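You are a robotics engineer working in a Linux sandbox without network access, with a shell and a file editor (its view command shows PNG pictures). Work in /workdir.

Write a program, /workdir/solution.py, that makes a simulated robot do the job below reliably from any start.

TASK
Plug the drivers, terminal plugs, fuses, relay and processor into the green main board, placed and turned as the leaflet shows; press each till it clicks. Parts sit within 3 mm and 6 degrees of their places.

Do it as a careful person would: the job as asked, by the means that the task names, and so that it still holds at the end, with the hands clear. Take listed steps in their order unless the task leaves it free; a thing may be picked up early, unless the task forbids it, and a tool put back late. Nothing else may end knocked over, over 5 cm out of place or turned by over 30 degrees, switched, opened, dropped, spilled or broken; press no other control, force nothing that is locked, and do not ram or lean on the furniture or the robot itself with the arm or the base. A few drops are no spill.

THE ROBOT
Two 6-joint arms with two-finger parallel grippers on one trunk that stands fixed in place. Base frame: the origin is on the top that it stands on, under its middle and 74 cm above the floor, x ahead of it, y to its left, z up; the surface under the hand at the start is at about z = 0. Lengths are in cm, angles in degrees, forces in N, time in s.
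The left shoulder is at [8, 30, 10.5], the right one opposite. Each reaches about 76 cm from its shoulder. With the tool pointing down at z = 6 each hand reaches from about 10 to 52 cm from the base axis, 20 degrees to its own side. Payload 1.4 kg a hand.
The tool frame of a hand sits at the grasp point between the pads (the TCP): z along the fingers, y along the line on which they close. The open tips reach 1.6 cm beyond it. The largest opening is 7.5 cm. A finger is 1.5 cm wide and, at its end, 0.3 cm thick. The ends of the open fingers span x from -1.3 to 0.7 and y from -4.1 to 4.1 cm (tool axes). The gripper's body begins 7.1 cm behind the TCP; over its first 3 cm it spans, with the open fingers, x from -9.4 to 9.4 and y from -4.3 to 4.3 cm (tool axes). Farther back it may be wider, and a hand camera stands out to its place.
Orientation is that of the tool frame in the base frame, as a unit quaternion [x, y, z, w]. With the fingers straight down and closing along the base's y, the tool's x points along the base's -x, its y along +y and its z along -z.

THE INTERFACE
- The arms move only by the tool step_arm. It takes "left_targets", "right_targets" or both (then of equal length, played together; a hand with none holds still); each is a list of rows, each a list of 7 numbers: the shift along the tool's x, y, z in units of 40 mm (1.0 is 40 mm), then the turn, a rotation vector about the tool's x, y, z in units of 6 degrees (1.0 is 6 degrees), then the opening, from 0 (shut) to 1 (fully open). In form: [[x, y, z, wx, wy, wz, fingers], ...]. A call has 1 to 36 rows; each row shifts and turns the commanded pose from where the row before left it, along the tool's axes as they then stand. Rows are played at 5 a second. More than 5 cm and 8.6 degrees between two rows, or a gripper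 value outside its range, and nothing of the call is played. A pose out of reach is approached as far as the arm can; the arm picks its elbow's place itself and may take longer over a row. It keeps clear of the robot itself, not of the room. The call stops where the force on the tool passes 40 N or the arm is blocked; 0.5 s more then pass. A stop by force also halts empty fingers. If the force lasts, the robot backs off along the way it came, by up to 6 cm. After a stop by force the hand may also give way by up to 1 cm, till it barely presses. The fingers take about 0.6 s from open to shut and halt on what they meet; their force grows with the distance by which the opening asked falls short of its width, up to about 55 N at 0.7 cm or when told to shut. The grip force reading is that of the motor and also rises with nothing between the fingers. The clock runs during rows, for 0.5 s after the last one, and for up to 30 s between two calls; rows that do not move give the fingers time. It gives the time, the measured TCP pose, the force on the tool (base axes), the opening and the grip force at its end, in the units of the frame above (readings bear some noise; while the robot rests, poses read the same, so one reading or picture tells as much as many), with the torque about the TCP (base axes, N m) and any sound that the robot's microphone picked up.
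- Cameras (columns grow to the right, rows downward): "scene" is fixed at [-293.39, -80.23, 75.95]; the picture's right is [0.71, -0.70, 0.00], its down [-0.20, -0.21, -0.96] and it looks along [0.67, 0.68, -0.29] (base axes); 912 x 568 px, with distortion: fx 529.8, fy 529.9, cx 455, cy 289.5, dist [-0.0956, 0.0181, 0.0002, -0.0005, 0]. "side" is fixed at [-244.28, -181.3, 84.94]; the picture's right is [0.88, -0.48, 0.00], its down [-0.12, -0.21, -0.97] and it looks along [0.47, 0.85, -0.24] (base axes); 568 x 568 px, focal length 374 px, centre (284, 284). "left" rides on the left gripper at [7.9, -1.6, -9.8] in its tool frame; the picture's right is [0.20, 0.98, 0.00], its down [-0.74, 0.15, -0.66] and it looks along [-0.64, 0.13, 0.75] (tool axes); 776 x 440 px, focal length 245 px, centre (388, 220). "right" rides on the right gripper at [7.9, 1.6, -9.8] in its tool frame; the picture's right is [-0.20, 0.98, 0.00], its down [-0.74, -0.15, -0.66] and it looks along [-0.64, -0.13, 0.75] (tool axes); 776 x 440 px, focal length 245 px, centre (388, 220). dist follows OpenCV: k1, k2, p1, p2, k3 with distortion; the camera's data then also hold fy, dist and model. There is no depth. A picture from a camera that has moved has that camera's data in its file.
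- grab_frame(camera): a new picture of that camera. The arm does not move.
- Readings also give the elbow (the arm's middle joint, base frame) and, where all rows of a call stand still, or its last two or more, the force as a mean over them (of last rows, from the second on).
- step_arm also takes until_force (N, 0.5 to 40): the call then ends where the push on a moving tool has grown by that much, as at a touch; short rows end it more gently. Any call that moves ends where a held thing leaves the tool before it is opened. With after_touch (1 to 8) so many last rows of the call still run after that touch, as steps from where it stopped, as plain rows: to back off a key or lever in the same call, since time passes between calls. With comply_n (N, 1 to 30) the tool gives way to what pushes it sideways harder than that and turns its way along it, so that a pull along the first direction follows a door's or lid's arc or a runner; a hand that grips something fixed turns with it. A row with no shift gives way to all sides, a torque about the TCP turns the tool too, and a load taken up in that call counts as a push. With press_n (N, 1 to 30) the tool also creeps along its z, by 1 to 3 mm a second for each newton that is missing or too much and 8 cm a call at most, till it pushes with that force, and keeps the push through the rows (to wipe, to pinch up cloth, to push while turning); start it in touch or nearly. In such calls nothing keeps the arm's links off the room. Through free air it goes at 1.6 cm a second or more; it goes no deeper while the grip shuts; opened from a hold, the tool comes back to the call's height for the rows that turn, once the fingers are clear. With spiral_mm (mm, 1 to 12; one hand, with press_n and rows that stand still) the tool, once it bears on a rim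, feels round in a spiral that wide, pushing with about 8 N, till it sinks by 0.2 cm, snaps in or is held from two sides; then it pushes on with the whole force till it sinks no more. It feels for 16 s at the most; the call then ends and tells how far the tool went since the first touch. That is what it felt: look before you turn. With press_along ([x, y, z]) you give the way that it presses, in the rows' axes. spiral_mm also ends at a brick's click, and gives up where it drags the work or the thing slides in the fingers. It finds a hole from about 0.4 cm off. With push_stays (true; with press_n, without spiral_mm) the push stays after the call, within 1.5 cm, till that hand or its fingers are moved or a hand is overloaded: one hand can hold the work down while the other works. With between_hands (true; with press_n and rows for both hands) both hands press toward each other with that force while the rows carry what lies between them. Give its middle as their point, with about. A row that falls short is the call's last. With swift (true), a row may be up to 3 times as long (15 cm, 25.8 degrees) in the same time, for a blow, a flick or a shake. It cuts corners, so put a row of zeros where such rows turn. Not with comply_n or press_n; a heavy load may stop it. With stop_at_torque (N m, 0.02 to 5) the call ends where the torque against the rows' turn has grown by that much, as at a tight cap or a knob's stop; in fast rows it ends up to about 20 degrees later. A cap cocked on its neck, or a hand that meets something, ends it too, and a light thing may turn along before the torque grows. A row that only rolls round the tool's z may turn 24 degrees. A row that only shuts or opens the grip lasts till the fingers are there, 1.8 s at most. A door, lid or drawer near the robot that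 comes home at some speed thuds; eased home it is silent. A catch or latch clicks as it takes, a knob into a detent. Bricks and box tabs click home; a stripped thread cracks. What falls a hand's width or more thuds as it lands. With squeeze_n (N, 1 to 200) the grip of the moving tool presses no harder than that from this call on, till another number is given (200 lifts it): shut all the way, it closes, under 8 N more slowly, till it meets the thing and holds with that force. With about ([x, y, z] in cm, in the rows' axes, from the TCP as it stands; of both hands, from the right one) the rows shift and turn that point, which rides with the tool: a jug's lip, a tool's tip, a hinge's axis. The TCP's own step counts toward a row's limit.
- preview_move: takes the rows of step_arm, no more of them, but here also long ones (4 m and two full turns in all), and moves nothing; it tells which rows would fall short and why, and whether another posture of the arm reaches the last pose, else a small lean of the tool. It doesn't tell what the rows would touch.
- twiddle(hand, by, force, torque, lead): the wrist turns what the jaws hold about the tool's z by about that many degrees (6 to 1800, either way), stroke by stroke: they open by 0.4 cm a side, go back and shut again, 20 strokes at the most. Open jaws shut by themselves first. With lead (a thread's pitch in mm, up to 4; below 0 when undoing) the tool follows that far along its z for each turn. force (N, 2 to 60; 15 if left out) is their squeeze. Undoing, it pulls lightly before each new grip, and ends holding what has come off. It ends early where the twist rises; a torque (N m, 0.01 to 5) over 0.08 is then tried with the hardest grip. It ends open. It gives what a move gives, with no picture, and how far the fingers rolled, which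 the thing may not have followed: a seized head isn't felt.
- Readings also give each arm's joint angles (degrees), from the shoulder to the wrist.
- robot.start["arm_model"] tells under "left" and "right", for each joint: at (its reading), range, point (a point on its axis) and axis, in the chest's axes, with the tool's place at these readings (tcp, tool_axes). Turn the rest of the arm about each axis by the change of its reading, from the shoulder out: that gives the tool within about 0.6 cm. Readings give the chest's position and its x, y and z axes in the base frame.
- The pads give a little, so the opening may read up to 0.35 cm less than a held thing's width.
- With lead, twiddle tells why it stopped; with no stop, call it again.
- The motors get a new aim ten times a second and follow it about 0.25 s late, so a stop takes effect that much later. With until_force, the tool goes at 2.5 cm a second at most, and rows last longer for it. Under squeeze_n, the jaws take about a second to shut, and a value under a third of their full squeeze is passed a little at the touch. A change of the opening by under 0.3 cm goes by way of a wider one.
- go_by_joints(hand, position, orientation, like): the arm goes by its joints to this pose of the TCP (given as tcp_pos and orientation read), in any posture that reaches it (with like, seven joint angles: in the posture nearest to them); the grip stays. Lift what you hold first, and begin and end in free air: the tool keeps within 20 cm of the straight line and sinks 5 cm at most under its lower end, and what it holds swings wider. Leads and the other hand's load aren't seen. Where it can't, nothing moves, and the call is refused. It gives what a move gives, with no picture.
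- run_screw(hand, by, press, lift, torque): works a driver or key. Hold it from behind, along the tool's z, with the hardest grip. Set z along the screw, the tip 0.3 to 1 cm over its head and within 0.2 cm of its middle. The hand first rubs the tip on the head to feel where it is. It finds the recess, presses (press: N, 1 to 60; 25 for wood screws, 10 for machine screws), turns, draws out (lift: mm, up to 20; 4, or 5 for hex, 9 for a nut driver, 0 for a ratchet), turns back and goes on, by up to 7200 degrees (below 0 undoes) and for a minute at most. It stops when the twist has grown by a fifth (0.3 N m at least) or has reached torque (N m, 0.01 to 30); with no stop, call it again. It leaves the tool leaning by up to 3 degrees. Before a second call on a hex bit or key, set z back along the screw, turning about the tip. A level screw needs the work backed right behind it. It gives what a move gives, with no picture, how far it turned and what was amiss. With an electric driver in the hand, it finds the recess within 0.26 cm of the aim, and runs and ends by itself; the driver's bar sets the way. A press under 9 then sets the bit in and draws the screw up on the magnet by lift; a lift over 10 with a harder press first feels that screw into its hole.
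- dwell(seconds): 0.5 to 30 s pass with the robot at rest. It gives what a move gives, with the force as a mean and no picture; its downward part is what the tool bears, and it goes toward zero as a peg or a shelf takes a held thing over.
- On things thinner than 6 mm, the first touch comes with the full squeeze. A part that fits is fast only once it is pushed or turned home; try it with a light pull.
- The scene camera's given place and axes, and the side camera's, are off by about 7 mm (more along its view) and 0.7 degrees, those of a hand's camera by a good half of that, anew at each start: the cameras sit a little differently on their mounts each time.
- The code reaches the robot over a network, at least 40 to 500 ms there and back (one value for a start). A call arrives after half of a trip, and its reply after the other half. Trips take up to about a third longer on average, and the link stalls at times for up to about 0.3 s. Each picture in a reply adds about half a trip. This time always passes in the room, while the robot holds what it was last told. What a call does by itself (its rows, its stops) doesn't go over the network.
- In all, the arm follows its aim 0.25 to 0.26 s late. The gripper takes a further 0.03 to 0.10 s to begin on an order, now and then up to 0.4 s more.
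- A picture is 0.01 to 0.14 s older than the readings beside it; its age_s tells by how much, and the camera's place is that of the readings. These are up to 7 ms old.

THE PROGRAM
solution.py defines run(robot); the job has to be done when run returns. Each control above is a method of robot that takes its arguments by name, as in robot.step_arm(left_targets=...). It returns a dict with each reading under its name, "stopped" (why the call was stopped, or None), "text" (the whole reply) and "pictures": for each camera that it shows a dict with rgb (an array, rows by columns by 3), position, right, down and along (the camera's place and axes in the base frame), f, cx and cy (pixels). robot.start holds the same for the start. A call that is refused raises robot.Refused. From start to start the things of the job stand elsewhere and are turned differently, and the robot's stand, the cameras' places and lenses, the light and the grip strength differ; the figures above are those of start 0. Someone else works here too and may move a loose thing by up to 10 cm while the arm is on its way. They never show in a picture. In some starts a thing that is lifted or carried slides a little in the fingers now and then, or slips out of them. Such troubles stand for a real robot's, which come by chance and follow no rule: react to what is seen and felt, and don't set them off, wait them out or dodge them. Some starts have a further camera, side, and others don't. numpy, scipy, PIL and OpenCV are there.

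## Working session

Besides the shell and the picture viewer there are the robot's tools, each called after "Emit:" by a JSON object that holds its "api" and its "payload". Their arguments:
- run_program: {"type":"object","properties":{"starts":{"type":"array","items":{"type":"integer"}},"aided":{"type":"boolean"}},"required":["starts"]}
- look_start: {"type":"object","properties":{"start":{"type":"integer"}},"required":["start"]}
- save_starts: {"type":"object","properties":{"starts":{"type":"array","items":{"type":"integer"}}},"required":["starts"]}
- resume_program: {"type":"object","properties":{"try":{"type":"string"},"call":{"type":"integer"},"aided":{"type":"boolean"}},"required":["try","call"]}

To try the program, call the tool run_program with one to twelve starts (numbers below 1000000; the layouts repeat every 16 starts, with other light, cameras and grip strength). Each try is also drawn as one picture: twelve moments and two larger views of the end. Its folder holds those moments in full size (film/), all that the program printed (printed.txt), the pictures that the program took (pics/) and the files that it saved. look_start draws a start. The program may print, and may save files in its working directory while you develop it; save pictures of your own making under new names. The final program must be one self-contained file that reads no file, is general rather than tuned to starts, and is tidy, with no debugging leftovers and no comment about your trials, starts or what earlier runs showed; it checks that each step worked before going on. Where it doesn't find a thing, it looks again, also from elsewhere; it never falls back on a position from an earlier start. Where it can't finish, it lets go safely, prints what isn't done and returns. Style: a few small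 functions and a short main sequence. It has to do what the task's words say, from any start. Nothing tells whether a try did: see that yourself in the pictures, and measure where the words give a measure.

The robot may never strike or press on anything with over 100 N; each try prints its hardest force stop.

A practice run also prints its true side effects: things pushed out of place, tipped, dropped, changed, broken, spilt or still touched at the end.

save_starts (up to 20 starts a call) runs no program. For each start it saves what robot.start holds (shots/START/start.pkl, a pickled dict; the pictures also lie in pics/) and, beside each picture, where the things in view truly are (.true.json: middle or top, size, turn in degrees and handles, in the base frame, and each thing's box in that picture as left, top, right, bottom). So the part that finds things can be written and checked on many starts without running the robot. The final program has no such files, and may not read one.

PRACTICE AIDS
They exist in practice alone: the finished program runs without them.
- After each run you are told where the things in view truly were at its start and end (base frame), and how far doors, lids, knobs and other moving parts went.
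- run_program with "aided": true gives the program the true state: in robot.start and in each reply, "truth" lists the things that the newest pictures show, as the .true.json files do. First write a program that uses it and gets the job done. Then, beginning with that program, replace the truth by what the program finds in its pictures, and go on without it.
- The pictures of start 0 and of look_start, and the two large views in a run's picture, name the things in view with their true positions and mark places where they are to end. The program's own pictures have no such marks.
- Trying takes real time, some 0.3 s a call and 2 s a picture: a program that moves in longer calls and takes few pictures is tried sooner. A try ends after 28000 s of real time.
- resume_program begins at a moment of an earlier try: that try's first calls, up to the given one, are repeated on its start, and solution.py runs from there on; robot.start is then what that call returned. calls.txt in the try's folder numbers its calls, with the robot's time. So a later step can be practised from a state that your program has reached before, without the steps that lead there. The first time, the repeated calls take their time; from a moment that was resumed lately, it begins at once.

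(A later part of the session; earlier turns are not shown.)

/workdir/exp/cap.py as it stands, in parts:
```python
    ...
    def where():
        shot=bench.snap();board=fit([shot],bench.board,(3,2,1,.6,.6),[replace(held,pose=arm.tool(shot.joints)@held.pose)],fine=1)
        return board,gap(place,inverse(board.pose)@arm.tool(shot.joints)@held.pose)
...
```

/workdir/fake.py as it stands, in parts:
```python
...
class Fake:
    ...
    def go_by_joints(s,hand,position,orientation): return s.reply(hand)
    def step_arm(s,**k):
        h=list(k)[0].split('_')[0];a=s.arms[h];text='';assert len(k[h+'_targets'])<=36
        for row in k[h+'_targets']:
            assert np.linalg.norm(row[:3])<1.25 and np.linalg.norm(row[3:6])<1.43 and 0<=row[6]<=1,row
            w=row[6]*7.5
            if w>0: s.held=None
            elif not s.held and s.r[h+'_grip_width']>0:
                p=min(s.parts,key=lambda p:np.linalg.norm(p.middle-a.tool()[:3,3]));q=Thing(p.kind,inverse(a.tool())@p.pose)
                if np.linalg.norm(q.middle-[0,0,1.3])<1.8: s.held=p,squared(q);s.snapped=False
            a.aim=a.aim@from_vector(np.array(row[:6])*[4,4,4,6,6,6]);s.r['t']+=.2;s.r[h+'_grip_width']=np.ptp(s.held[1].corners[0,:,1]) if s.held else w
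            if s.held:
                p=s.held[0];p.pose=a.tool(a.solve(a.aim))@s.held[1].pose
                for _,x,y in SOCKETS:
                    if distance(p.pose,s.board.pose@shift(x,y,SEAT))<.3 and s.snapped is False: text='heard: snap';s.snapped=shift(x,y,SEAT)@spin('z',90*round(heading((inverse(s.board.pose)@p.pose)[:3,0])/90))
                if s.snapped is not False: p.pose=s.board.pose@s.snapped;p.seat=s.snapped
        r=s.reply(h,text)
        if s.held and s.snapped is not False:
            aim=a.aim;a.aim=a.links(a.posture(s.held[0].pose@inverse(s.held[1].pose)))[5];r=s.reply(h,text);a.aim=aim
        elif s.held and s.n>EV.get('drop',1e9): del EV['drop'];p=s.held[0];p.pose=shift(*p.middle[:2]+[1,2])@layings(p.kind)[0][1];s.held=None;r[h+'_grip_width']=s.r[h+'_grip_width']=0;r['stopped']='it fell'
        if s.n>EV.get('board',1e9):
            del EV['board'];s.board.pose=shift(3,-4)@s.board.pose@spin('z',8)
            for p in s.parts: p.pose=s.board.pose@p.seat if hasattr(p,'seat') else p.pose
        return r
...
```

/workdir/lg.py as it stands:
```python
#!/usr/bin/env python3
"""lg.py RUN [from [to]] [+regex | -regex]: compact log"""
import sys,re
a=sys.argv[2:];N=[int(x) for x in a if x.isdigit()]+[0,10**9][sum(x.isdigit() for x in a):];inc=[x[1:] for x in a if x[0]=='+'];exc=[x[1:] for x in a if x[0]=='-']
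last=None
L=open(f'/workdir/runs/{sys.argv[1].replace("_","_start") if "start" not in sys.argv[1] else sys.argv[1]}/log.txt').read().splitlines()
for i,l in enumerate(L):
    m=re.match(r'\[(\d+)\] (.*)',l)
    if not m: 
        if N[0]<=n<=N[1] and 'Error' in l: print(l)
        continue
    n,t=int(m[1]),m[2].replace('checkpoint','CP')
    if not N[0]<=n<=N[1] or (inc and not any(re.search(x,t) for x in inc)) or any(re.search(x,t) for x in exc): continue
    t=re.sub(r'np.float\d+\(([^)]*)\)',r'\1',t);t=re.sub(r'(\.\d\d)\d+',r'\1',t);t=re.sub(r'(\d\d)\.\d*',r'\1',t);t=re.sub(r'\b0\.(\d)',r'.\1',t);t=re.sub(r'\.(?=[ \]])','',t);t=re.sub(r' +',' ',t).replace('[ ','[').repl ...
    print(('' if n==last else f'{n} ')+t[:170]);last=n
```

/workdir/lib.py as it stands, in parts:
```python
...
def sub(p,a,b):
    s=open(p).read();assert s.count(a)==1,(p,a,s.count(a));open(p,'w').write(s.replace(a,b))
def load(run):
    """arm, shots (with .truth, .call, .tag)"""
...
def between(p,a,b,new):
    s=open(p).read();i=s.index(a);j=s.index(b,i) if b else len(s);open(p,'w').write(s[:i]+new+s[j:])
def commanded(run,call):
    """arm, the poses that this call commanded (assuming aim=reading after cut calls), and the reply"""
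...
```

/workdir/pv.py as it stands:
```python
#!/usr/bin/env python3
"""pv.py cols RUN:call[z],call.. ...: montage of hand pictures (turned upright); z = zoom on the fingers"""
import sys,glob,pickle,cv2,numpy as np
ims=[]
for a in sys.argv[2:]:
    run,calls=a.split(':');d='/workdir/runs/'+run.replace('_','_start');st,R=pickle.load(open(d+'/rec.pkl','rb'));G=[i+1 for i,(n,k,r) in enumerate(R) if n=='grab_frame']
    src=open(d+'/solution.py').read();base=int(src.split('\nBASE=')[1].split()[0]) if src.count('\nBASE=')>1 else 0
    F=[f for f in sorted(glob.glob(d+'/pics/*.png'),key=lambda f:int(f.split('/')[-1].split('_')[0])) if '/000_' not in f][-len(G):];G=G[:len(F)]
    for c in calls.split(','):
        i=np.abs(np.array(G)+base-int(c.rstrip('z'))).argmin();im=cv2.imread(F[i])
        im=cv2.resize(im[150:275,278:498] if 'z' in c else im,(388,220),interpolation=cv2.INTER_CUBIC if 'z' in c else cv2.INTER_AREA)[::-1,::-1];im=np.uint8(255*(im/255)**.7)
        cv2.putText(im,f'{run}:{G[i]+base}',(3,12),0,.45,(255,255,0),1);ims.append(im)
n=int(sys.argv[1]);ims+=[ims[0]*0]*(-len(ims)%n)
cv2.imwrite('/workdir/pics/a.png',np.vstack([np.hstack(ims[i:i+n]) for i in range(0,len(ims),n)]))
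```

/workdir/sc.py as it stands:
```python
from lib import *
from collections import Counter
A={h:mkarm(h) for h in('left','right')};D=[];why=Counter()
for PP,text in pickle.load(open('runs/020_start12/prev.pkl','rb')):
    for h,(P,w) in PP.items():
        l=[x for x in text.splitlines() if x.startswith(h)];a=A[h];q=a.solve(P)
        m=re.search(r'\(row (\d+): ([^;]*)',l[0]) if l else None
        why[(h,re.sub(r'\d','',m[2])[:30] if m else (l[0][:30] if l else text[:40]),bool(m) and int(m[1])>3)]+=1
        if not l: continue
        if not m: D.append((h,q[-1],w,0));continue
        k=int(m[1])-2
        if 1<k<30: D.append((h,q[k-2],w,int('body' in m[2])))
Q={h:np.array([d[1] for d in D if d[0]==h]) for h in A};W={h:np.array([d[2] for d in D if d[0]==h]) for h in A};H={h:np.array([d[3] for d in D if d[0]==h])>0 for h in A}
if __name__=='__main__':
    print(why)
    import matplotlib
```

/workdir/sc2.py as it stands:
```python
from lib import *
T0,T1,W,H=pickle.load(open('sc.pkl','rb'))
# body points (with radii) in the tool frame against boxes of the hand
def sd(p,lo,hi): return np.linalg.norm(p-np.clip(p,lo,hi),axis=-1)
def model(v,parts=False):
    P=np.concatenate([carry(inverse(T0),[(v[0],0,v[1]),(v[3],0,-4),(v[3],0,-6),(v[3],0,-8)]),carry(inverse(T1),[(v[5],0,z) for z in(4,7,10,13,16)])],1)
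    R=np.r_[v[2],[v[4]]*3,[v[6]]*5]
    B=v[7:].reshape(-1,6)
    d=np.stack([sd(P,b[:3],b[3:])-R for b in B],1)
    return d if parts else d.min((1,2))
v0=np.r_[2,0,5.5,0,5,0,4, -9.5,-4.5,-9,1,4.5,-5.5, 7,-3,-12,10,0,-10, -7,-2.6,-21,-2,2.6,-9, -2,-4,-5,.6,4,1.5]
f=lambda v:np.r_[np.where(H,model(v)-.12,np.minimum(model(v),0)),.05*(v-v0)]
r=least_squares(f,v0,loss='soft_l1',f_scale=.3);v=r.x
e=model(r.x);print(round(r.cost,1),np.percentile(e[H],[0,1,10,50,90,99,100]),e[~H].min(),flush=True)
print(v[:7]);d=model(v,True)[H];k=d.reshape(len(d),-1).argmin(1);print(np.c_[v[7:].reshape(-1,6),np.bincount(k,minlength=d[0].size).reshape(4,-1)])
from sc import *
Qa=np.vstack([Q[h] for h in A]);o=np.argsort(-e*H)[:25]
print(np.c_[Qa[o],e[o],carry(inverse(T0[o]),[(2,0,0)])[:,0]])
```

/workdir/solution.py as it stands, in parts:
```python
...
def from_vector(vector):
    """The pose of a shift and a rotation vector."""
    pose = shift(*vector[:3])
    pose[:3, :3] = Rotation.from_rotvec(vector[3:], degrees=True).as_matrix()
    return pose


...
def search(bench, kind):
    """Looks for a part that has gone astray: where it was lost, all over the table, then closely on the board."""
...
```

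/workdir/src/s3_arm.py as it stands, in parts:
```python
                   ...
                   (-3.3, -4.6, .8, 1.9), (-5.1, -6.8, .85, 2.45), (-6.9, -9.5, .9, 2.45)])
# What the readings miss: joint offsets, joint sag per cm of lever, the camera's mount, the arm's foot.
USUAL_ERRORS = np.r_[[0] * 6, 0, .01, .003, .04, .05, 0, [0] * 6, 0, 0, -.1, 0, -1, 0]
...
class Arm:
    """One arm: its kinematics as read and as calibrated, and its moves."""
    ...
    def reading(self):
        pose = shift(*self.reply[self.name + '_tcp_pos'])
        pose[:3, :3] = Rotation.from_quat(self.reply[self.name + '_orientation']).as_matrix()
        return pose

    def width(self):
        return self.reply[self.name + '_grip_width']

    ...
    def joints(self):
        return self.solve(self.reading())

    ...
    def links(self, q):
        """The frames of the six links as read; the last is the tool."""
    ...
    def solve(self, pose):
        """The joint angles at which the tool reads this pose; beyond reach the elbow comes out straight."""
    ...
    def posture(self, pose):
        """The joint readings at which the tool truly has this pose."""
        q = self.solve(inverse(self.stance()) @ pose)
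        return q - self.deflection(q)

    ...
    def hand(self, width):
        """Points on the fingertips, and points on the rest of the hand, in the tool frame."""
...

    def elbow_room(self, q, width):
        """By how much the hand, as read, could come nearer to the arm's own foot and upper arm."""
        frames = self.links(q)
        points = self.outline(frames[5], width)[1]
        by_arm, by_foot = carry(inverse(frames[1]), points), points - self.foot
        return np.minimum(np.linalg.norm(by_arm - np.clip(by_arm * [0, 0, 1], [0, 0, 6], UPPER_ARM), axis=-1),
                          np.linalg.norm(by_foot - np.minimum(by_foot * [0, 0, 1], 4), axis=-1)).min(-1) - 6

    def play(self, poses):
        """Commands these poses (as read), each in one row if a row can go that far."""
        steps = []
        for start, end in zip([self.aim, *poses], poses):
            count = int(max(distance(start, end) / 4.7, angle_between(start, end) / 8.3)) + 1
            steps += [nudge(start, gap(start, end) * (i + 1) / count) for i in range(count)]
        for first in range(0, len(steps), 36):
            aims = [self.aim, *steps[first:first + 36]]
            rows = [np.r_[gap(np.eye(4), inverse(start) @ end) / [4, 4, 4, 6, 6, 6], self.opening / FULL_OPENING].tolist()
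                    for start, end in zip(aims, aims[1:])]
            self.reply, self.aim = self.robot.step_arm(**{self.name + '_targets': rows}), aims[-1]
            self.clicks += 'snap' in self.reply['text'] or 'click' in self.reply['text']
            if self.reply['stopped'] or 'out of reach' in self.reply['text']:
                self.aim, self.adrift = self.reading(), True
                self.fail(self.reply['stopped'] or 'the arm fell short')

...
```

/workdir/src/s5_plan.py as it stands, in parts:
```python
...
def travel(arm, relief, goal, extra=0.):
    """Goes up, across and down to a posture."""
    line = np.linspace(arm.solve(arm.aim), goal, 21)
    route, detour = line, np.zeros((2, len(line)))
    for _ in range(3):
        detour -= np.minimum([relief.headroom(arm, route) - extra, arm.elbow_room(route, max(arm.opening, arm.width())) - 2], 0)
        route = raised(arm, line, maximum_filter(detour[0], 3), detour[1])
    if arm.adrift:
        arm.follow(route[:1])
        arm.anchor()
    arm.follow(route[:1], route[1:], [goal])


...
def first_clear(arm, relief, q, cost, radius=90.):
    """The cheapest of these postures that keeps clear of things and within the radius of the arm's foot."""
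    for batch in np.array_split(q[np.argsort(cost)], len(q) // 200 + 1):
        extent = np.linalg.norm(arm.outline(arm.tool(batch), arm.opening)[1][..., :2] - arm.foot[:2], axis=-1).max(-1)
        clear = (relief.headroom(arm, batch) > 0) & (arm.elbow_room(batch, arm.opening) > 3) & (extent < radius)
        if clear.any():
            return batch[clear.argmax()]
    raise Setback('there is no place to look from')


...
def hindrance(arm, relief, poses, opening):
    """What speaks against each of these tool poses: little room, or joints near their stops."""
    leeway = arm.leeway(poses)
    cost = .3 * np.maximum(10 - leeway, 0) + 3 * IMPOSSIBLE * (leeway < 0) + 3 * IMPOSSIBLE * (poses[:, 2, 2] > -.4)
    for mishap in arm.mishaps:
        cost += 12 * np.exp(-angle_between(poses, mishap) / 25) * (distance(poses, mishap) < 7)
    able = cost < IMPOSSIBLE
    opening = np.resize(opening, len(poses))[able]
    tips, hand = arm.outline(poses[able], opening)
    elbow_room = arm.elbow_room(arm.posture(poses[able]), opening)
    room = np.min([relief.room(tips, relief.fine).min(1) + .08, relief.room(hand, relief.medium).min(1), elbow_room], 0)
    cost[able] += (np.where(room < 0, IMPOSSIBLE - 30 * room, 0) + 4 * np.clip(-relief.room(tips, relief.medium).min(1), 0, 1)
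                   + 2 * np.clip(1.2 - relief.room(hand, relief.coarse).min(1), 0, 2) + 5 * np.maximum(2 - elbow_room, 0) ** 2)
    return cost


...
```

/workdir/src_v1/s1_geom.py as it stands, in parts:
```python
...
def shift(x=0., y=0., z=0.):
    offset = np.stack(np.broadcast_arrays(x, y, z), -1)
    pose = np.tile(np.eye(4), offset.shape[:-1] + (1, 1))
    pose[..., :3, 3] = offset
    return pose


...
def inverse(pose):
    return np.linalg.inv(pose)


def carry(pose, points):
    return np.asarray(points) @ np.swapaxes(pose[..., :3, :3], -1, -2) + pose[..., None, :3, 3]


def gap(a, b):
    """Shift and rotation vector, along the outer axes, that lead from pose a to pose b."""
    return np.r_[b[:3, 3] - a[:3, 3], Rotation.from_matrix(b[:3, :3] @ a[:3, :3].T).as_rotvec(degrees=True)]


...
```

```bash
cd /workdir && export OMP_NUM_THREADS=1 && sed -i 's/^from sc import \*/from sc import Q,A,D/; s/^Qa=np.vstack(\[Q\[h\] for h in A\])/Qa=np.array([d[1] for d in D])/' sc2.py && cat >> sc2.py <<'E'
a=A['left'];qq=a.solve(shift(*a.foot)@T0[o]);print(qq)
E
timeout 550 python3 sc2.py | tail -52 | cut -c1-120 | awk 'NR<=27{print $(NF-3),$(NF-2),$(NF-1),$NF} NR>27'
```

```text
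0. 0. 0. ]
0. 0. 0. ]]
3.91 -4.17 15.26 -7.65]
3.8 11.25 -6.94 -19.73]
0.22 -14.09 -1.2 ]
3.62 4.49 -12.62 -11.07]
-6.48 13.92 -11.1 ]
3.53 -0.41 -12.12 -15.51]
3.51 -0.11 14.02 -1.87]
3.5 3.6 -11.75 -13.01]
8.95 -11.28 -8.5 ]
7.79 -10.34 -16. ]
3.31 -3.83 -14.7 -6.57]
3.31 13.13 -9.67 -7.23]
3.3 1.96 -11.77 -14.25]
3.29 8.7 6.89 -2.24]
3.25 -2.96 -12.75 -12.94]
3.25 -3.96 -11.9 -13.89]
3.22 -8.93 -10.95 -15.54]
3.19 -5.16 -14.61 -5.68]
3.15 0.08 -14.21 -8.94]
3.13 -3.87 11.44 -13.45]
3.01 8.41 8.17 -5.49]
-5.74 -13.92 -9.4 ]
2.98 3.37 -12.27 -11.26]
2.98 7.1 10.53 -8.17]
-2.59 -14.31 -5.6 ]]
[[   0.      0.19  141.84   58.65   67.52   75.07]
 [   0.    -23.64  154.18   15.53   65.39  -19.13]
 [  -0.     11.78  129.94   74.09   77.89  -84.73]
 [   0.    -18.41  146.58   51.12   52.01  -71.16]
 [   0.     -7.53  149.58   50.28   59.83   85.33]
 [   0.    -35.57  159.29   32.99   94.79  -71.38]
 [  -0.      0.9   131.59   72.83  103.     86.41]
 [   0.    -12.63  152.37   43.44  123.76  -46.  ]
 [   0.     -1.58  137.23   63.18   44.25  -68.69]
 [   0.    -33.25  153.12   30.2    50.4   -42.11]
 [   0.      4.75  139.98   65.62  121.28  -63.25]
 [  -0.     20.15  128.93   70.87   38.5   -65.01]
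 [   0.    -24.9   155.39   40.94   44.77  -71.9 ]
 [  -0.     -9.75  132.46   70.51   91.72   29.4 ]
 [  -0.      0.89  153.25   51.08  141.65  -62.31]
 [   0.    -31.88  158.48   40.56  106.3   -84.06]
 [  -0.    -22.27  159.87   38.04  149.43 -103.6 ]
 [  -0.      1.53  139.27   64.23  108.88  -78.16]
 [  -0.    -20.45  145.34   52.89   91.62  -71.68]
 [   0.    -40.47  158.7    42.41   84.86   85.9 ]
 [   0.    -15.1   138.21   63.32  104.95   43.81]
 [   0.     -4.74  144.56   65.94  138.2   -60.22]
 [   0.     -7.14  146.25   60.82   34.78  -89.76]
 [   0.     -2.87  140.68   63.3   130.28   69.8 ]
 [  -0.     -9.63  139.92   62.56   87.23  -84.92]]
```

```bash
cd /workdir && export OMP_NUM_THREADS=1 && cat > sc2.py <<'E'
from lib import *
from sc import A,D
M=np.diag([1,-1,1,1.]);TB=[];T0=[];T1=[];H=np.array([d[3] for d in D])>0;QQ=np.array([d[1] for d in D])
for h,q,w,_ in D:
    a=A[h];F=a.links(q);m=M if h=='right' else np.eye(4)
    TB.append(m@shift(*-a.foot)@F[5]@m);T0.append(m@inverse(F[0])@F[5]@m);T1.append(m@inverse(F[1])@F[5]@m)
TB,T0,T1=map(np.array,(TB,T0,T1))
def sd(p,lo,hi): return np.linalg.norm(p-np.clip(p,lo,hi),axis=-1)
def model(v,parts=False):
    P=np.concatenate([carry(inverse(T0),[(v[0],0,v[1])]),carry(inverse(TB),[(v[3],v[5],z) for z in (v[6],-6,-8)])],1)
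    R=np.r_[v[2],[v[4]]*3]
    B=v[7:].reshape(-1,6)
    d=np.stack([sd(P,b[:3],b[3:])-R for b in B],1)
    return d if parts else d.min((1,2))
v0=np.r_[2,0,5.5,0,5,0,-4, -9.5,-4.5,-9,1,4.5,-5.5, 7,-3,-12,10,0,-10, -7,-2.6,-21,-2,2.6,-9, -2,-4,-5,.6,4,1.5]
f=lambda v:np.r_[np.where(H,model(v)-.12,np.minimum(model(v),0)),.05*(v-v0)]
r=least_squares(f,v0,loss='cauchy',f_scale=.3);v=r.x
e=model(r.x);print(round(r.cost,1),np.percentile(e[H],[0,1,10,50,90,99,100]),e[~H].min(),flush=True)
print(v[:7]);d=model(v,True)[H];k=d.reshape(len(d),-1).argmin(1);print(np.c_[v[7:].reshape(-1,6),np.bincount(k,minlength=d[0].size).reshape(4,-1)])
o=np.flatnonzero((e>1)&H);print(len(o));a=A['left']
for i in o[::3]:
    p=carry(TB[i],np.vstack(a.hand(7.5)))+a.foot;print(D[i][0][0],QQ[i].round(),round(e[i],1),'minx',p[p[:,0].argmin()].round(1),'miny',p[p[:,1].argmin()].round(1),'minz',p[:,2].min().round(1))
E
timeout 550 python3 sc2.py
```

```text
20.2 [-1.4  -0.65 -0.18  0.13  0.4   1.03  2.56] -0.46144575001790944
[ 1.99 -0.16  5.74  0.88  4.28  7.16 -7.19]
[[ -8.47  -5.5   -6.69   0.01   5.51  -5.68 541.     0.    50.     0.  ]
 [  7.75  -2.26 -11.51   8.93  -1.07 -10.68 258.     4.    28.     5.  ]
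 [ -5.16  -1.84 -21.    -1.74   1.96  -9.    30.     0.     0.     0.  ]
 [ -2.88  -3.71  -5.     0.24   3.72  -0.1   94.    10.    30.     8.  ]]
11
r [  8.   6. 147.  64.  55.  69.] 1.4 minx [ 8.7 16.4  4.5] miny [21.  12.6 15.8] minz -0.7
l [ 13.   6. 142.  63.  54.  24.] 2.0 minx [ 9.4 19.7  2.5] miny [13.  12.8  4.6] minz 0.3
l [-40. -35. 166.  18.  38. -15.] 1.5 minx [10.7 30.5  1.6] miny [26.1 26.1  3.4] minz -0.8
r [ 17. -24. 151.  63.  38. -92.] 1.2 minx [ 8.9 18.2 13.3] miny [18.7 13.2 14.1] minz 2.1
```

```bash
cd /workdir && export OMP_NUM_THREADS=1 && python3 - <<'E'
from lib import *
sub('sc2.py',"[(v[3],v[5],z) for z in (v[6],-6,-8)]","[(v[3],v[5]-y,v[6]) for y in np.arange(0,30,2)]")
sub('sc2.py',"[v[4]]*3","[v[4]]*15")
sub('sc2.py',"0,5,0,-4,","1,4.3,7,-6,")
E
timeout 550 python3 sc2.py; cat sm.py | head -30
```

```text
18.0 [-1.31 -0.51 -0.16  0.12  0.4   0.84  1.29] -0.11995243479064577
[ 2.11 -0.1   5.56  1.33  3.66  7.65 -5.98]
[[ -8.48  -5.54  -6.73   0.06   5.57  -5.57 528.    42.     8.     6.     4.     1.     2.     2.     1.     3.     0.     0.     0.     0.     0.     0.  ]
 [  8.28  -2.37 -11.57   8.95  -1.02 -10.61 248.    31.     2.     4.     3.     4.     5.     2.     2.     2.     0.     0.     0.     0.     0.     0.  ]
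 [ -4.92  -2.03 -21.    -3.7    2.09  -9.    20.     0.     0.     0.     0.     0.     0.     0.     0.     0.     0.     0.     0.     0.     0.     0.  ]
 [ -2.5   -3.84  -4.82   0.3    3.76  -0.36  89.    42.     1.     0.     0.     0.     0.     0.     0.     1.     2.     3.     0.     0.     0.     0.  ]]
5
r [-39.  -8. 132.  74. 101.  43.] 1.2 minx [10.4 37.3  5.6] miny [17.7 27.5 16.5] minz 2.7
r [-42. -15. 163.  19.  35.  15.] 1.3 minx [11.5 41.3 11.5] miny [13.4 24.9 10.5] minz -2.4
#!/usr/bin/env python3
"""sm.py RUNPREFIX [all]: per socket events. P pick L lay D drag i press(no click) I press+click c check R resurvey U upset a hold-anew; setbacks in ()"""
import sys,re,glob
for d in sorted(glob.glob('/workdir/runs/'+sys.argv[1].replace('_','_start')+('' if '_' in sys.argv[1] else '_*')),key=lambda d:int(d.split('start')[1])):
    rows=[];t=0;head='';snap=0
    for l in open(d+'/log.txt'):
        m=re.match(r'\[(\d+)\] (.*)',l)
        if not m:
            if 'Error' in l and 'raise' not in l: head+=l.strip()[:60]
            continue
        n,s=int(m[1]),m[2];e=''
        if s.startswith('checkpoint'):
            t=float(re.search(r't=([\d.]+)',s)[1]);k=s[s.index('('):] if '(' in s else 'x'
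            if not rows or rows[-1][0]!=k: rows.append([k,n,t,''])
        elif s.startswith('at grip'): e='P'
        elif s.startswith('laid'): e='L'
        elif s.startswith('drag'): e='D' if float(s.split()[1])<100 else 'd'
        elif s.startswith('press 5'): e='I' if snap else 'i';snap=0
        elif 'heard: snap' in s:
            if rows and rows[-1][3].endswith('i') and n-last<5: rows[-1][3]=rows[-1][3][:-1]+'I'
            else: snap=1
        elif s.startswith('SAYS heard'): e='{'+s[12:20]+'}'
        elif s.startswith('check '): e='c'
        elif s.startswith('leaflet'): e='R'
        elif s.startswith('hold anew'): e='a'
        elif s.startswith('upset') and int(s.split()[1])>40: e='U'
        elif s.startswith('SETBACK'): e=f"({n}:{'-'.join([w for w in s.split()[1:] if w not in('the','part','is','has','in','it','a','does','of')][:2])})"
        elif s.startswith('RESULT'): head+=s[6:]
        if s.startswith('press'): last=n
        if rows: rows[-1][3]+='.' if e[:1]=='(' and rows[-1][3].rstrip('.').endswith(e.split(':')[1]) else e
```

```bash
cd /workdir && export OMP_NUM_THREADS=1 && python3 - <<'E'
from lib import *
between('src/s3_arm.py',"    def elbow_room(","    def play(",'''    def elbow_room(self, q):
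        """By how much the robot would let the hand come nearer to the arm's shoulder and the rail under it."""
        frames = self.links(q)
        rail = self.foot + [(1.3, y * self.side, -6) for y in np.linspace(7.7, -25, 12)]
        body = np.concatenate([carry(inverse(frames[5]) @ frames[0], [(2, 0, 0)]), carry(inverse(frames[5]), rail)], -2)
        body = body[..., None, :] * [1, self.side, 1]
        room = np.linalg.norm(body - np.clip(body, HAND_BULK[:, :3], HAND_BULK[:, 3:]), axis=-1).min(-1)
        return np.minimum(room[..., 0] - 5.7, room[..., 1:].min(-1) - 3.9)

''')
sub('src/s3_arm.py',"# What the readings miss","""# The boxes in the left tool's frame that the robot keeps away from itself.
HAND_BULK = np.array([(-8.5, -5.6, -6.7, 0, 5.6, -5.6), (8.3, -2.4, -11.6, 9, -1, -10.6), (-5, -2, -21, -3.7, 2, -9), (-2.5, -3.8, -4.8, .3, 3.8, -.3)])
# What the readings miss""")
sub('src/s5_plan.py',"arm.elbow_room(route, max(arm.opening, arm.width())) - 2","arm.elbow_room(route) - 2")
sub('src/s5_plan.py',"arm.elbow_room(batch, arm.opening)","arm.elbow_room(batch)")
sub('src/s5_plan.py',"arm.elbow_room(arm.posture(poses[able]), opening)","arm.elbow_room(arm.posture(poses[able]))")
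E
cat > t.py <<'E'
from lib import *
for d in sorted(glob.glob('runs/01[6789]_*')):
    if not os.path.exists(d+'/rec.pkl') or open(d+'/solution.py').read().count('\nBASE=')>1: continue
    st,R=pickle.load(open(d+'/rec.pkl','rb'));G=[k for n,k,r in R if n=='grab_frame']
    if not G: continue
    h=G[0]['camera'];arm=Arm(NS(start=st),h);aim=arm.aim;ok=[];bad=[]
    for i,(n,k,r) in enumerate(R):
        if 'refused' in r or n in('grab_frame','preview_move'): continue
        P=[aim];arm.reply=r
        if n=='go_by_joints' and k['hand']==h: aim=shift(*k['position']);aim[:3,:3]=Rotation.from_quat(k['orientation']).as_matrix()
        for row in k.get(h+'_targets',[]): aim=aim@from_vector(np.array(row[:6])*[4,4,4,6,6,6]);P.append(aim)
        room=arm.elbow_room(arm.solve(np.array(P)))
        if r['stopped'] or 'out of reach' in r['text']:
            aim=arm.reading();m=re.search(r'row (\d+)',r['text']);j=int(m[1]) if m else 0
            bad.append((i+1,'body' in r['text'],float(room[min(j,len(room)-1)].round(1)),float(arm.elbow_room(arm.joints()).round(1)),round(arm.width(),1)))
        elif len(P)>1: ok.append((float(room[1:].min().round(1)),i+1,round(arm.width(),1)))
    print(d[5:],'ok',sorted(ok)[:3],'bad',bad[:9])
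E
python3 t.py
```

```text
017_start10 ok [(3.1, 14, 7.5), (3.7, 4, 7.5), (3.7, 6, 7.5)] bad [(134, False, 45.8, 45.8, 0.0)]
017_start11 ok [(-0.1, 47, 2.8), (-0.0, 44, 5.1), (-0.0, 45, 5.1)] bad [(233, False, 3.4, 3.0, 2.8), (240, False, 22.2, 22.2, 2.8), (336, False, 39.4, 38.9, 2.7)]
017_start14 ok [(1.3, 381, 7.5), (3.4, 383, 7.5), (3.8, 38, 7.5)] bad [(267, False, 14.8, 17.3, 0.8), (271, False, 36.0, 35.8, 0.0)]
017_start15 ok [(-0.3, 18, 7.5), (2.0, 342, 7.5), (2.1, 20, 7.5)] bad [(83, False, 27.1, 26.7, 2.8), (382, False, 45.3, 45.7, 4.1)]
018_start0 ok [(5.1, 26, 7.5), (5.1, 28, 7.5), (6.1, 18, 7.5)] bad []
018_start1 ok [(2.5, 14, 7.5), (8.1, 26, 7.5), (8.2, 16, 7.5)] bad []
018_start12 ok [(0.3, 18, 7.5), (1.9, 22, 7.5), (3.6, 20, 7.5)] bad []
018_start3 ok [(1.9, 18, 7.5), (2.1, 14, 7.5), (2.1, 16, 7.5)] bad []
018_start4 ok [(0.7, 18, 7.5), (2.1, 20, 7.5), (5.6, 28, 7.5)] bad []
018_start6 ok [(2.1, 14, 7.5), (2.1, 16, 7.5), (3.0, 22, 7.5)] bad []
019_start0 ok [(0.3, 137, 4.4), (0.3, 139, 4.4), (0.4, 136, 4.4)] bad []
019_start12 ok [(-3.9, 393, 4.6), (-3.9, 397, 2.0), (-3.5, 395, 4.6)] bad [(305, True, -0.3, 0.6, 5.7), (517, True, -0.8, 5.7, 2.8)]
019_start3 ok [(-3.9, 210, 3.8), (-3.9, 211, 3.8), (-3.9, 212, 1.3)] bad [(152, True, -1.8, -1.0, 1.3), (163, True, -2.8, -1.2, 1.3), (317, True, -0.8, 1.8, 2.0), (319, True, 1.5, 1.7, 2.0), (321, True, 1.5, 1.7, 2.0), (323, True, 1.5, 1.7, 2.0), (325, True, 1.5, 1.7, 2.0), (327, True, 1.5, 1.7, 2.0), (329, True, 1.5, 1.7, 2.0)]
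019_start4 ok [(-1.9, 823, 0.8), (-1.8, 565, 0.8), (-1.8, 573, 0.8)] bad [(451, True, -1.0, 0.6, 2.8), (463, True, -0.7, 0.7, 2.8), (474, True, -0.6, 0.8, 2.8), (556, True, -2.2, -1.7, 0.8), (564, True, -2.2, -1.8, 0.8), (572, True, -2.2, -1.8, 0.8), (580, True, -2.2, -1.8, 0.8), (767, True, -1.8, -1.4, 0.8), (775, True, -1.9, -1.4, 0.8)]
```

```bash
cd /workdir && export OMP_NUM_THREADS=1 && cat > t2.py <<'E'
from lib import *
for run,cs in [('019_12',[305,517,393]),('019_3',[152,163,210,317,319]),('019_4',[451,463,556,767,823])]:
  for c in cs:
    arm,P,r=commanded(run,c);m=re.search(r'row (\d+)',r['text']);j=int(m[1]) if m else len(P)-1
    q=arm.solve(P[j]);F=arm.links(q)
    sh=carry(inverse(F[5])@F[0],[(2,0,0)])[0]*[1,arm.side,1]
    rail=arm.foot+[(1.3,y*arm.side,-6) for y in np.linspace(7.7,-25,12)];body=np.vstack([sh,carry(inverse(F[5]),rail)*[1,arm.side,1]])[:,None]
    room=np.linalg.norm(body-np.clip(body,HAND_BULK[:,:3],HAND_BULK[:,3:]),axis=-1)-np.r_[5.7,[3.9]*12][:,None];k=np.unravel_index(room.argmin(),room.shape)
    print(run,c,'row',j,'of',len(P)-1,'w',arm.width(),q.round(),'body',k[0],'box',k[1],body[k[0],0].round(1),room.min().round(1),'prev',arm.elbow_room(arm.solve(P[j-1])).round(1))
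arm,P,r=commanded('019_3',319);print(r['text'][:700]);print(P[:,:3,3])
E
python3 t2.py
```

```text
019_12 305 row 8 of 8 w 5.67 [-41. -16. 137.  75.  90.  24.] body 0 box 3 [ 5.7  4.6 -2.1] -0.3 prev 2.4
019_12 517 row 1 of 3 w 2.81 [-38. -31. 165.  16.  91.  -2.] body 3 box 1 [ 10.5   0.  -14.2] -0.8 prev 0.1
019_12 393 row 4 of 4 w 4.58 [ 58.  10. 128.  54.  61.  61.] body 11 box 3 [ 0.7  1.9 -1.3] -3.5 prev -3.9
019_3 152 row 3 of 3 w 1.31 [-59. -23. 154.  59.  65.  71.] body 1 box 0 [-10.6   5.9  -6.6] -1.8 prev -1.6
019_3 163 row 2 of 3 w 1.31 [-61. -21. 153.  59.  68.  68.] body 1 box 0 [-9.5  6.  -6. ] -2.8 prev -2.6
019_3 210 row 4 of 4 w 3.75 [ 76.  11. 123.  75.  78.  17.] body 9 box 3 [-2.5  1.4 -0.6] -3.9 prev -3.3
019_3 317 row 2 of 3 w 1.96 [ -0. -42. 158.  46. 112.  31.] body 5 box 1 [11.2  0.8 -9.3] -0.8 prev -0.5
019_3 319 row 1 of 1 w 1.96 [ -0. -43. 146.  48. 116.  32.] body 0 box 1 [ 10.6   6.  -11. ] 1.5 prev 1.8
019_4 451 row 2 of 3 w 2.82 [-14. -47. 154.  60.  64. -57.] body 0 box 0 [  3.3  -6.1 -10. ] -1.0 prev -0.8
019_4 463 row 2 of 3 w 2.82 [-14. -47. 155.  59.  64. -56.] body 0 box 0 [  3.4  -6.1 -10.3] -0.7 prev -0.5
019_4 556 row 3 of 17 w 0.75 [ 75. -14. 151.  64. 127. -57.] body 6 box 0 [-9.9 -6.5 -6.9] -2.2 prev -1.9
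019_4 767 row 4 of 17 w 0.79 [ 71. -19. 153.  62. 126. -64.] body 6 box 0 [-10.4  -6.1  -7.3] -1.8 prev -1.6
019_4 823 row 3 of 3 w 0.77 [ 56. -27. 152.  64. 133. 102.] body 9 box 1 [ 10.4  -1.1 -13. ] -1.9 prev -1.7
t: 840.6
left_tcp_pos: [23.01, 35.14, 4.2]
left_orientation: [-0.312, 0.894, 0.141, 0.291]
left_ft_force: [3.1, 2.7, -2.0]
left_ft_torque: [0.16, -0.1, -0.03]
left_grip_width: 1.96
left_finger_force: 60.4
left_joint angles: [-0.2, -42.8, 0.0, 154.2, 39.9, 115.5, 31.6]
left_elbow: [-10.09, 29.83, 29.69]
left hand out of reach, approached as far as the arm can: row 1 (row 1: the arm would meet the robot's body; short by 2.9 cm and 0.0 degrees)
right_tcp_pos: [26.41, -24.87, 12.55]
right_orientation: [0.0, 1.0, 0.0, -0.01]
right_ft_force: [0.4, 0.4, 0.2]
right_ft_torque: [0.02, -0.01, 0.02]
right_grip_width: 7.51
right_finger_force: 0.1
right_joint angles: [11.5, -3.1, 0.0, 107.7, 76.5, 89.7, 1
[[23.17 35.18  4.21]
 [23.34 35.18  7.93]]
```

```bash
cd /workdir && export OMP_NUM_THREADS=1 && cat > t2.py <<'E'
from lib import *
for run,cs in [('019_12',[305,517]),('019_3',[152,163]),('019_4',[451,463,556,767])]:
  st,R=pickle.load(open(f'runs/{run.replace("_","_start")}/rec.pkl','rb'))
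  for c in cs:
    arm,P,r=commanded(run,c);j=int(re.search(r'row (\d+)',r['text'])[1]);s=re.search(r'short by.*',r['text'])[0];rd=arm.reading()
    rel=np.eye(4);k=c
    while R[k][0]=='step_arm':
        for row in R[k][1][arm.name+'_targets']: rel=rel@from_vector(np.array(row[:6])*[4,4,4,6,6,6])
        arm.reply=R[k][2];k+=1
    end=arm.reading()@inverse(rel)
    print(run,c,s,'next',k-c,'vs reading',gap(rd,end),'vs row j-1',gap(P[j-1],end),'vs j',gap(P[j],end))
E
python3 t2.py
```

```text
019_12 305 short by 1.5 cm and 0.0 degrees) next 1 vs reading [-0.09  0.14 -0.07  0.22  0.14  0.09] vs row j-1 [-1.59  1.7  -0.66  0.11 -0.06 -0.28] vs j [ 0.89 -0.4   0.17  0.11 -0.1  -0.28]
019_12 517 short by 0.3 cm and 1.0 degrees) next 2 vs reading [-0.64  0.2  -0.75  0.51  1.36 -0.43] vs row j-1 [  6.14  -5.45   7.27 -14.82 -16.81  -0.9 ] vs j [  7.08  -6.2    7.83 -16.7  -19.13  -0.87]
019_3 152 short by 0.5 cm and 1.0 degrees) next 2 vs reading [-0.71  0.73 -1.91  4.27  2.66 -1.  ] vs row j-1 [ 0.06 -0.09  0.22 -0.45 -1.21  0.04] vs j [ 0.26 -0.26  0.63 -1.25 -1.99  0.22]
019_3 163 short by 0.4 cm and 1.0 degrees) next 2 vs reading [-0.92  1.08 -2.25  5.18  3.91 -1.8 ] vs row j-1 [ 0.41 -0.2   0.19 -0.89 -1.16 -0.05] vs j [ 0.6  -0.38  0.49 -1.7  -1.92  0.14]
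019_4 451 short by 0.5 cm and 1.0 degrees) next 2 vs reading [-2.34  0.28 -2.05  0.42  6.52 -0.51] vs row j-1 [ 0.35  0.21 -0.22  0.53 -1.04 -0.21] vs j [ 0.81  0.22  0.04  0.62 -2.28 -0.08]
019_4 463 short by 0.5 cm and 1.0 degrees) next 2 vs reading [-2.58  0.17 -2.43  0.05  7.46 -0.08] vs row j-1 [ 0.26  0.19 -0.1   0.83 -0.64  0.43] vs j [ 0.73  0.2   0.17  0.93 -1.89  0.56]
019_4 556 short by 0.5 cm and 1.0 degrees) next 2 vs reading [ 0.02  0.03 -0.13 -0.1  -0.01 -0.31] vs row j-1 [ 0.06 -0.18  0.13 -0.11  0.11  0.07] vs j [ 0.19 -0.26  0.6  -0.69 -0.48  0.35]
019_4 767 short by 0.3 cm and 1.0 degrees) next 2 vs reading [-0.12 -0.08 -0.22 -0.11  0.14  0.16] vs row j-1 [ 0.04  0.18  0.23 -0.4  -0.15  0.2 ] vs j [ 0.18  0.11  0.58 -0.9  -0.77  0.41]
```

```bash
cd /workdir && ./lg.py 019_0 318 372 | cut -c1-220 | head -50
```

```text
318 press 15 [.0, -.1, 15] [-.01 .1 -.07 .24 .23 .37]
323 check [(.65, .18)] [-.02 -.02 .01 -.02 -.75 -.14] d [.01 0 -.08] tilt 0/0 dyaw 0
CP 323 t=740 ('red driver', 2.2, .4)
grip 258 142 [2 -52 -15 24 -.35 .28 1.03] tilt 54 [-10 76 22 33 70 -50]
327 upset 0
upset 0
stock red driver .3 [77 39 1.4] True red driver at [76 39 1.36] r 72 up [-.01 -.01 1] yaw 151 sh .77 cv .69 | d [.2 -.05 .16] tilt 1/0 dyaw -0
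stock blue driver .29 [72 41 1.4] True blue driver at [71 41 1.43] r 67 up [-.66 0 .75] yaw -8 sh .45 cv .42 | d [.08 -.05 .33] tilt 41/37 dyaw 1
stock relay .09 [74 40 1.4] False relay at [74 39 .35] r 69 up [-.25 .13 .96] yaw 157 sh .19 cv -.24 | d [57 29 -2.25] tilt 16/0 dyaw 4
grip 254 139 [2 -51 -25 -8.19 -.47 -.19 1.34] tilt 55 [-8 74 24 28 84 -14]
drag 18 on top 1 [-9 71 32 31 98 89] [0 -1 0]
331 CP 331 t=773 ('red driver', 2.2, .4)
grip 254 140 [2 -53 -18 -4.33 -.37 -.1 1.12] tilt 56 [-8 74 26 28 77 -17]
335 upset 0
upset 0
stock red driver .3 [77 39 1.4] True red driver at [77 39 1.19] r 72 up [.01 0 1] yaw 151 sh .84 cv .71 | d [.29 -.06 -.01] tilt 1/0 dyaw -0
stock blue driver .3 [72 41 1.4] True blue driver at [72 41 1.08] r 67 up [.66 -.02 .75] yaw 174 sh .75 cv .64 | d [.19 -.01 -.02] tilt 42/37 dyaw 3
stock blue driver .25 [74 32 1.4] True blue driver at [74 32 1.34] r 68 up [-.03 -.02 1] yaw 137 sh .55 cv .47 | d [.06 .05 .14] tilt 2/0 dyaw -1
stock relay .08 [76 31 1.4] False relay at [76 28 4.6] r 71 up [.46 -.72 .53] yaw 31 sh .28 cv .02 | d [59 17 2] tilt 58/0 dyaw -122
stock relay .06 [72 32 1.4] False relay at [72 30 1.81] r 66 up [-.82 -.57 .09] yaw -41 sh .50 cv -.00 | d [55 19 -.79] tilt 85/0 dyaw 166
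grip 255 139 [2 -51 -25 -8.32 -.48 -.14 .95] tilt 55 [-8 74 24 28 85 -13]
drag 19 on top 1 [-6 72 31 32 80 -89] [0 -1 0]
339 CP 339 t=801 ('red driver', 2.2, .4)
grip 253 138 [2 -53 -18 -2.98 -.62 -.14 .48] tilt 55 [-8 74 24 29 77 -18]
343 upset 0
upset 0
stock red driver .3 [77 39 1.4] True red driver at [76 39 1.38] r 72 up [-.04 .03 1] yaw -27 sh .68 cv .68 | d [.25 -.06 .18] tilt 3/0 dyaw 1
stock blue driver .3 [74 32 1.4] True blue driver at [74 32 1.39] r 69 up [.1 -.03 .99] yaw 138 sh .59 cv .53 | d [.13 .14 .19] tilt 6/0 dyaw 1
stock blue driver .26 [72 41 1.4] True blue driver at [71 42 .13] r 67 up [-.69 .32 .64] yaw 4 sh .68 cv .65 | d [-.1 1.19 -.97] tilt 50/37 dyaw 13
stock relay .1 [73 39 1.4] False relay at [72 42 -1.02] r 67 up [.34 -.04 -.94] yaw 139 sh .15 cv -.11 | d [55 31 -3.62] tilt 160/0 dyaw -14
stock relay .09 [77 31 1.4] False relay at [78 29 2.72] r 72 up [-.29 -.94 .18] yaw -146 sh .20 cv -.10 | d [61 18 .12] tilt 80/0 dyaw 61
stock relay .05 [70 35 1.4] False relay at [69 33 1.63] r 64 up [-.1 -.93 -.36] yaw 150 sh .47 cv -.05 | d [53 23 -.97] tilt 111/0 dyaw -3
stock relay .05 [73 34 1.4] False relay at [72 33 -.64] r 66 up [-.73 .68 -0] yaw 137 sh .59 cv -.13 | d [55 23 -3.24] tilt 90/0 dyaw -17
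stock processor .05 [73 40 1.4] False processor at [74 39 0] r 69 up [.94 -.18 .29] yaw -172 sh .45 cv .01 | d [61 24 -1] tilt 73/0 dyaw -16
grip 252 137 [0 -51 -24 -7.81 -.49 -.11 .96] tilt 55 [-8 75 22 29 84 -13]
drag 23 on top 1 [-10 70 35 20 87 39] [-.97 .26 0]
347 CP 347 t=838 ('red driver', 2.2, .4)
grip 38 14 [0 -51 -17 -6.13 -.15 -.1 1.08] tilt 53 [-10 70 31 29 76 -17]
351 upset 0
upset 0
stock red driver .31 [77 39 1.4] True red driver at [76 39 1.21] r 71 up [-.01 .01 1] yaw -29 sh .82 cv .68 | d [.1 .13 .01] tilt 1/0 dyaw -0
stock blue driver .31 [72 41 1.4] True blue driver at [71 41 1.22] r 67 up [-.64 0 .76] yaw -9 sh .63 cv .66 | d [.03 .21 .12] tilt 40/37 dyaw -1
stock relay .05 [69 42 1.4] False relay at [67 40 2.69] r 63 up [-.87 -.35 -.36] yaw 93 sh -.05 cv -.36 | d [51 30 .09] tilt 111/0 dyaw -60
stock relay .04 [73 39 1.4] False relay at [74 39 -.62] r 69 up [.69 .43 .58] yaw 0 sh .13 cv -.33 | d [58 29 -3.22] tilt 54/0 dyaw -153
grip 252 137 [0 -50 -23 1.37 -.54 .16 1.24] tilt 54 [-8 75 22 31 83 -24]
drag 29 on top 1 [-4 67 43 15 92 -58] [.26 -.97 0]
355 CP 355 t=871 ('red driver', 2.2, .4)
grip 265 151 [0 -54 -18 -6.9 -.55 -.12 .98] tilt 56 [-8 75 23 28 77 -14]
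359 upset 0
upset 0
```

```bash
cd /workdir && export OMP_NUM_THREADS=1 && ./pv.py 2 019_0:325,327,359,479 && cat > t2.py <<'E'
from lib import *
st,R=pickle.load(open('runs/019_start0/rec.pkl','rb'));last={}
for i,(n,k,r) in enumerate(R):
    T=[t for t in r.get('truth') or [] if 'driver' in t['name'] and t['centre'][0]>60]
    s=[(tuple(np.round(t['centre'],1).tolist()),round(t['yaw']),t['tilt']) for t in T]
    if n=='grab_frame' and len(s)>=2 and s!=last.get(len(s)): print(i+1,s);last[len(s)]=s
E
python3 t2.py | head -30; ./lg.py 019_0 323 700 +drag | cut -c1-100 | head -40
```

```text
5 [((75.9, 38.9, 1.2), -29, 0), ((71.1, 40.8, 1.1), 171, 37)]
13 [((75.9, 38.9, 1.2), -29, 0), ((73.5, 32.0, 1.2), 137, 0), ((71.1, 40.8, 1.1), 171, 37)]
29 [((75.9, 38.9, 1.2), -29, 0), ((73.5, 32.0, 1.2), 137, 0)]
43 [((75.9, 38.9, 1.2), -29, 0), ((71.1, 40.8, 1.1), 171, 37)]
162 [((75.9, 38.9, 1.2), -29, 0), ((73.5, 32.0, 1.2), 137, 0)]
200 [((75.9, 38.9, 1.2), -29, 0), ((71.1, 40.8, 1.1), 171, 37)]
225 [((75.9, 38.9, 1.2), -29, 0), ((73.5, 32.0, 1.2), 137, 0)]
237 [((75.9, 38.9, 1.2), -29, 0), ((71.1, 40.8, 1.1), 171, 37)]
301 [((73.5, 32.0, 1.2), 137, 0), ((71.1, 40.8, 1.1), 171, 37)]
341 [((75.9, 38.9, 1.2), -29, 0), ((73.5, 32.0, 1.2), 137, 0)]
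389 [((75.9, 38.9, 1.2), -29, 0), ((71.1, 40.8, 1.1), 171, 37)]
405 [((75.9, 38.9, 1.2), -29, 0), ((73.5, 32.0, 1.2), 137, 0)]
516 [((75.9, 38.9, 1.2), -29, 0), ((71.1, 40.8, 1.1), 171, 37)]
535 [((75.9, 38.9, 1.2), -29, 0), ((73.5, 32.0, 1.2), 137, 0), ((71.7, 40.7, 8.0), 172, 31)]
557 [((75.9, 38.9, 1.2), -29, 0), ((73.5, 32.0, 1.2), 137, 0)]
582 [((75.9, 38.9, 1.2), -29, 0), ((74.6, 32.9, 1.1), 119, 37)]
327 drag 18 on top 1 [-9 71 32 31 98 89] [0 -1 0]
335 drag 19 on top 1 [-6 72 31 32 80 -89] [0 -1 0]
343 drag 23 on top 1 [-10 70 35 20 87 39] [-.97 .26 0]
351 drag 29 on top 1 [-4 67 43 15 92 -58] [.26 -.97 0]
359 drag 32 on top 1 [-2 70 38 25 123 104] [0 -1 0]
367 drag 34 on top 1 [-10 72 31 36 67 -112] [0 -1 0]
375 drag 39 on top 1 [-4 71 34 21 112 42] [-.26 -.97 0]
383 drag 39 on top 1 [-18 75 38 9 60 75] [-.26 .97 0]
391 drag 46 on top 1 [-10 70 34 24 67 -62] [0 -1 0]
399 drag 49 on top 1 [0 69 44 13 105 -85] [.26 -.97 0]
407 drag 48 on top 1 [-12 74 26 37 86 107] [0 -1 0]
415 drag 58 on top 1 [-10 72 31 23 87 29] [0 -1 0]
423 drag 56 on top 1 [-13 65 52 9 54 -104] [-.26 .97 0]
431 drag 62 on top 1 [-2 72 32 26 123 74] [-.26 -.97 0]
439 drag 66 on top 1 [-1 74 31 21 105 -56] [0 -1 0]
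447 drag 72 on top 1 [-5 72 30 36 111 112] [0 -1 0]
455 drag 68 on top 1 [-3 68 41 25 92 -107] [.26 -.97 0]
463 drag 73 on top 1 [-14 73 32 21 73 56] [0 -1 0]
471 drag 77 on top 1 [-13 73 30 27 54 -74] [0 -1 0]
479 drag 83 on top 1 [-15 72 36 21 73 86] [0 -1 0]
602 drag 18 on top 1 [-4 68 34 38 98 100] [-.71 -.71 0]
610 drag 18 on top 1 [1 67 38 36 92 -107] [-.71 -.71 0]
618 drag 25 on top 1 [5 66 44 19 105 -65] [-.71 -.71 0]
626 drag 27 on top 1 [0 68 35 29 111 52] [-.71 -.71 0]
634 drag 30 on top 1 [-8 69 36 36 55 -104] [-.87 -.5 0]
642 drag 32 on top 1 [-10 68 40 24 73 75] [-.71 -.71 0]
650 drag 38 on top 1 [3 73 25 31 113 14] [-.71 -.71 0]
658 drag 41 on top 1 [3 59 68 -2 124 104] [-.71 -.71 0]
666 drag 42 on top 1 [3 69 34 25 104 -36] [-.71 -.71 0]
674 drag 45 on top 1 [5 67 42 26 104 -94] [-.71 -.71 0]
    if time.time()-T0>LIMIT: raise TimeoutError('dev limit')
TimeoutError: dev limit
```

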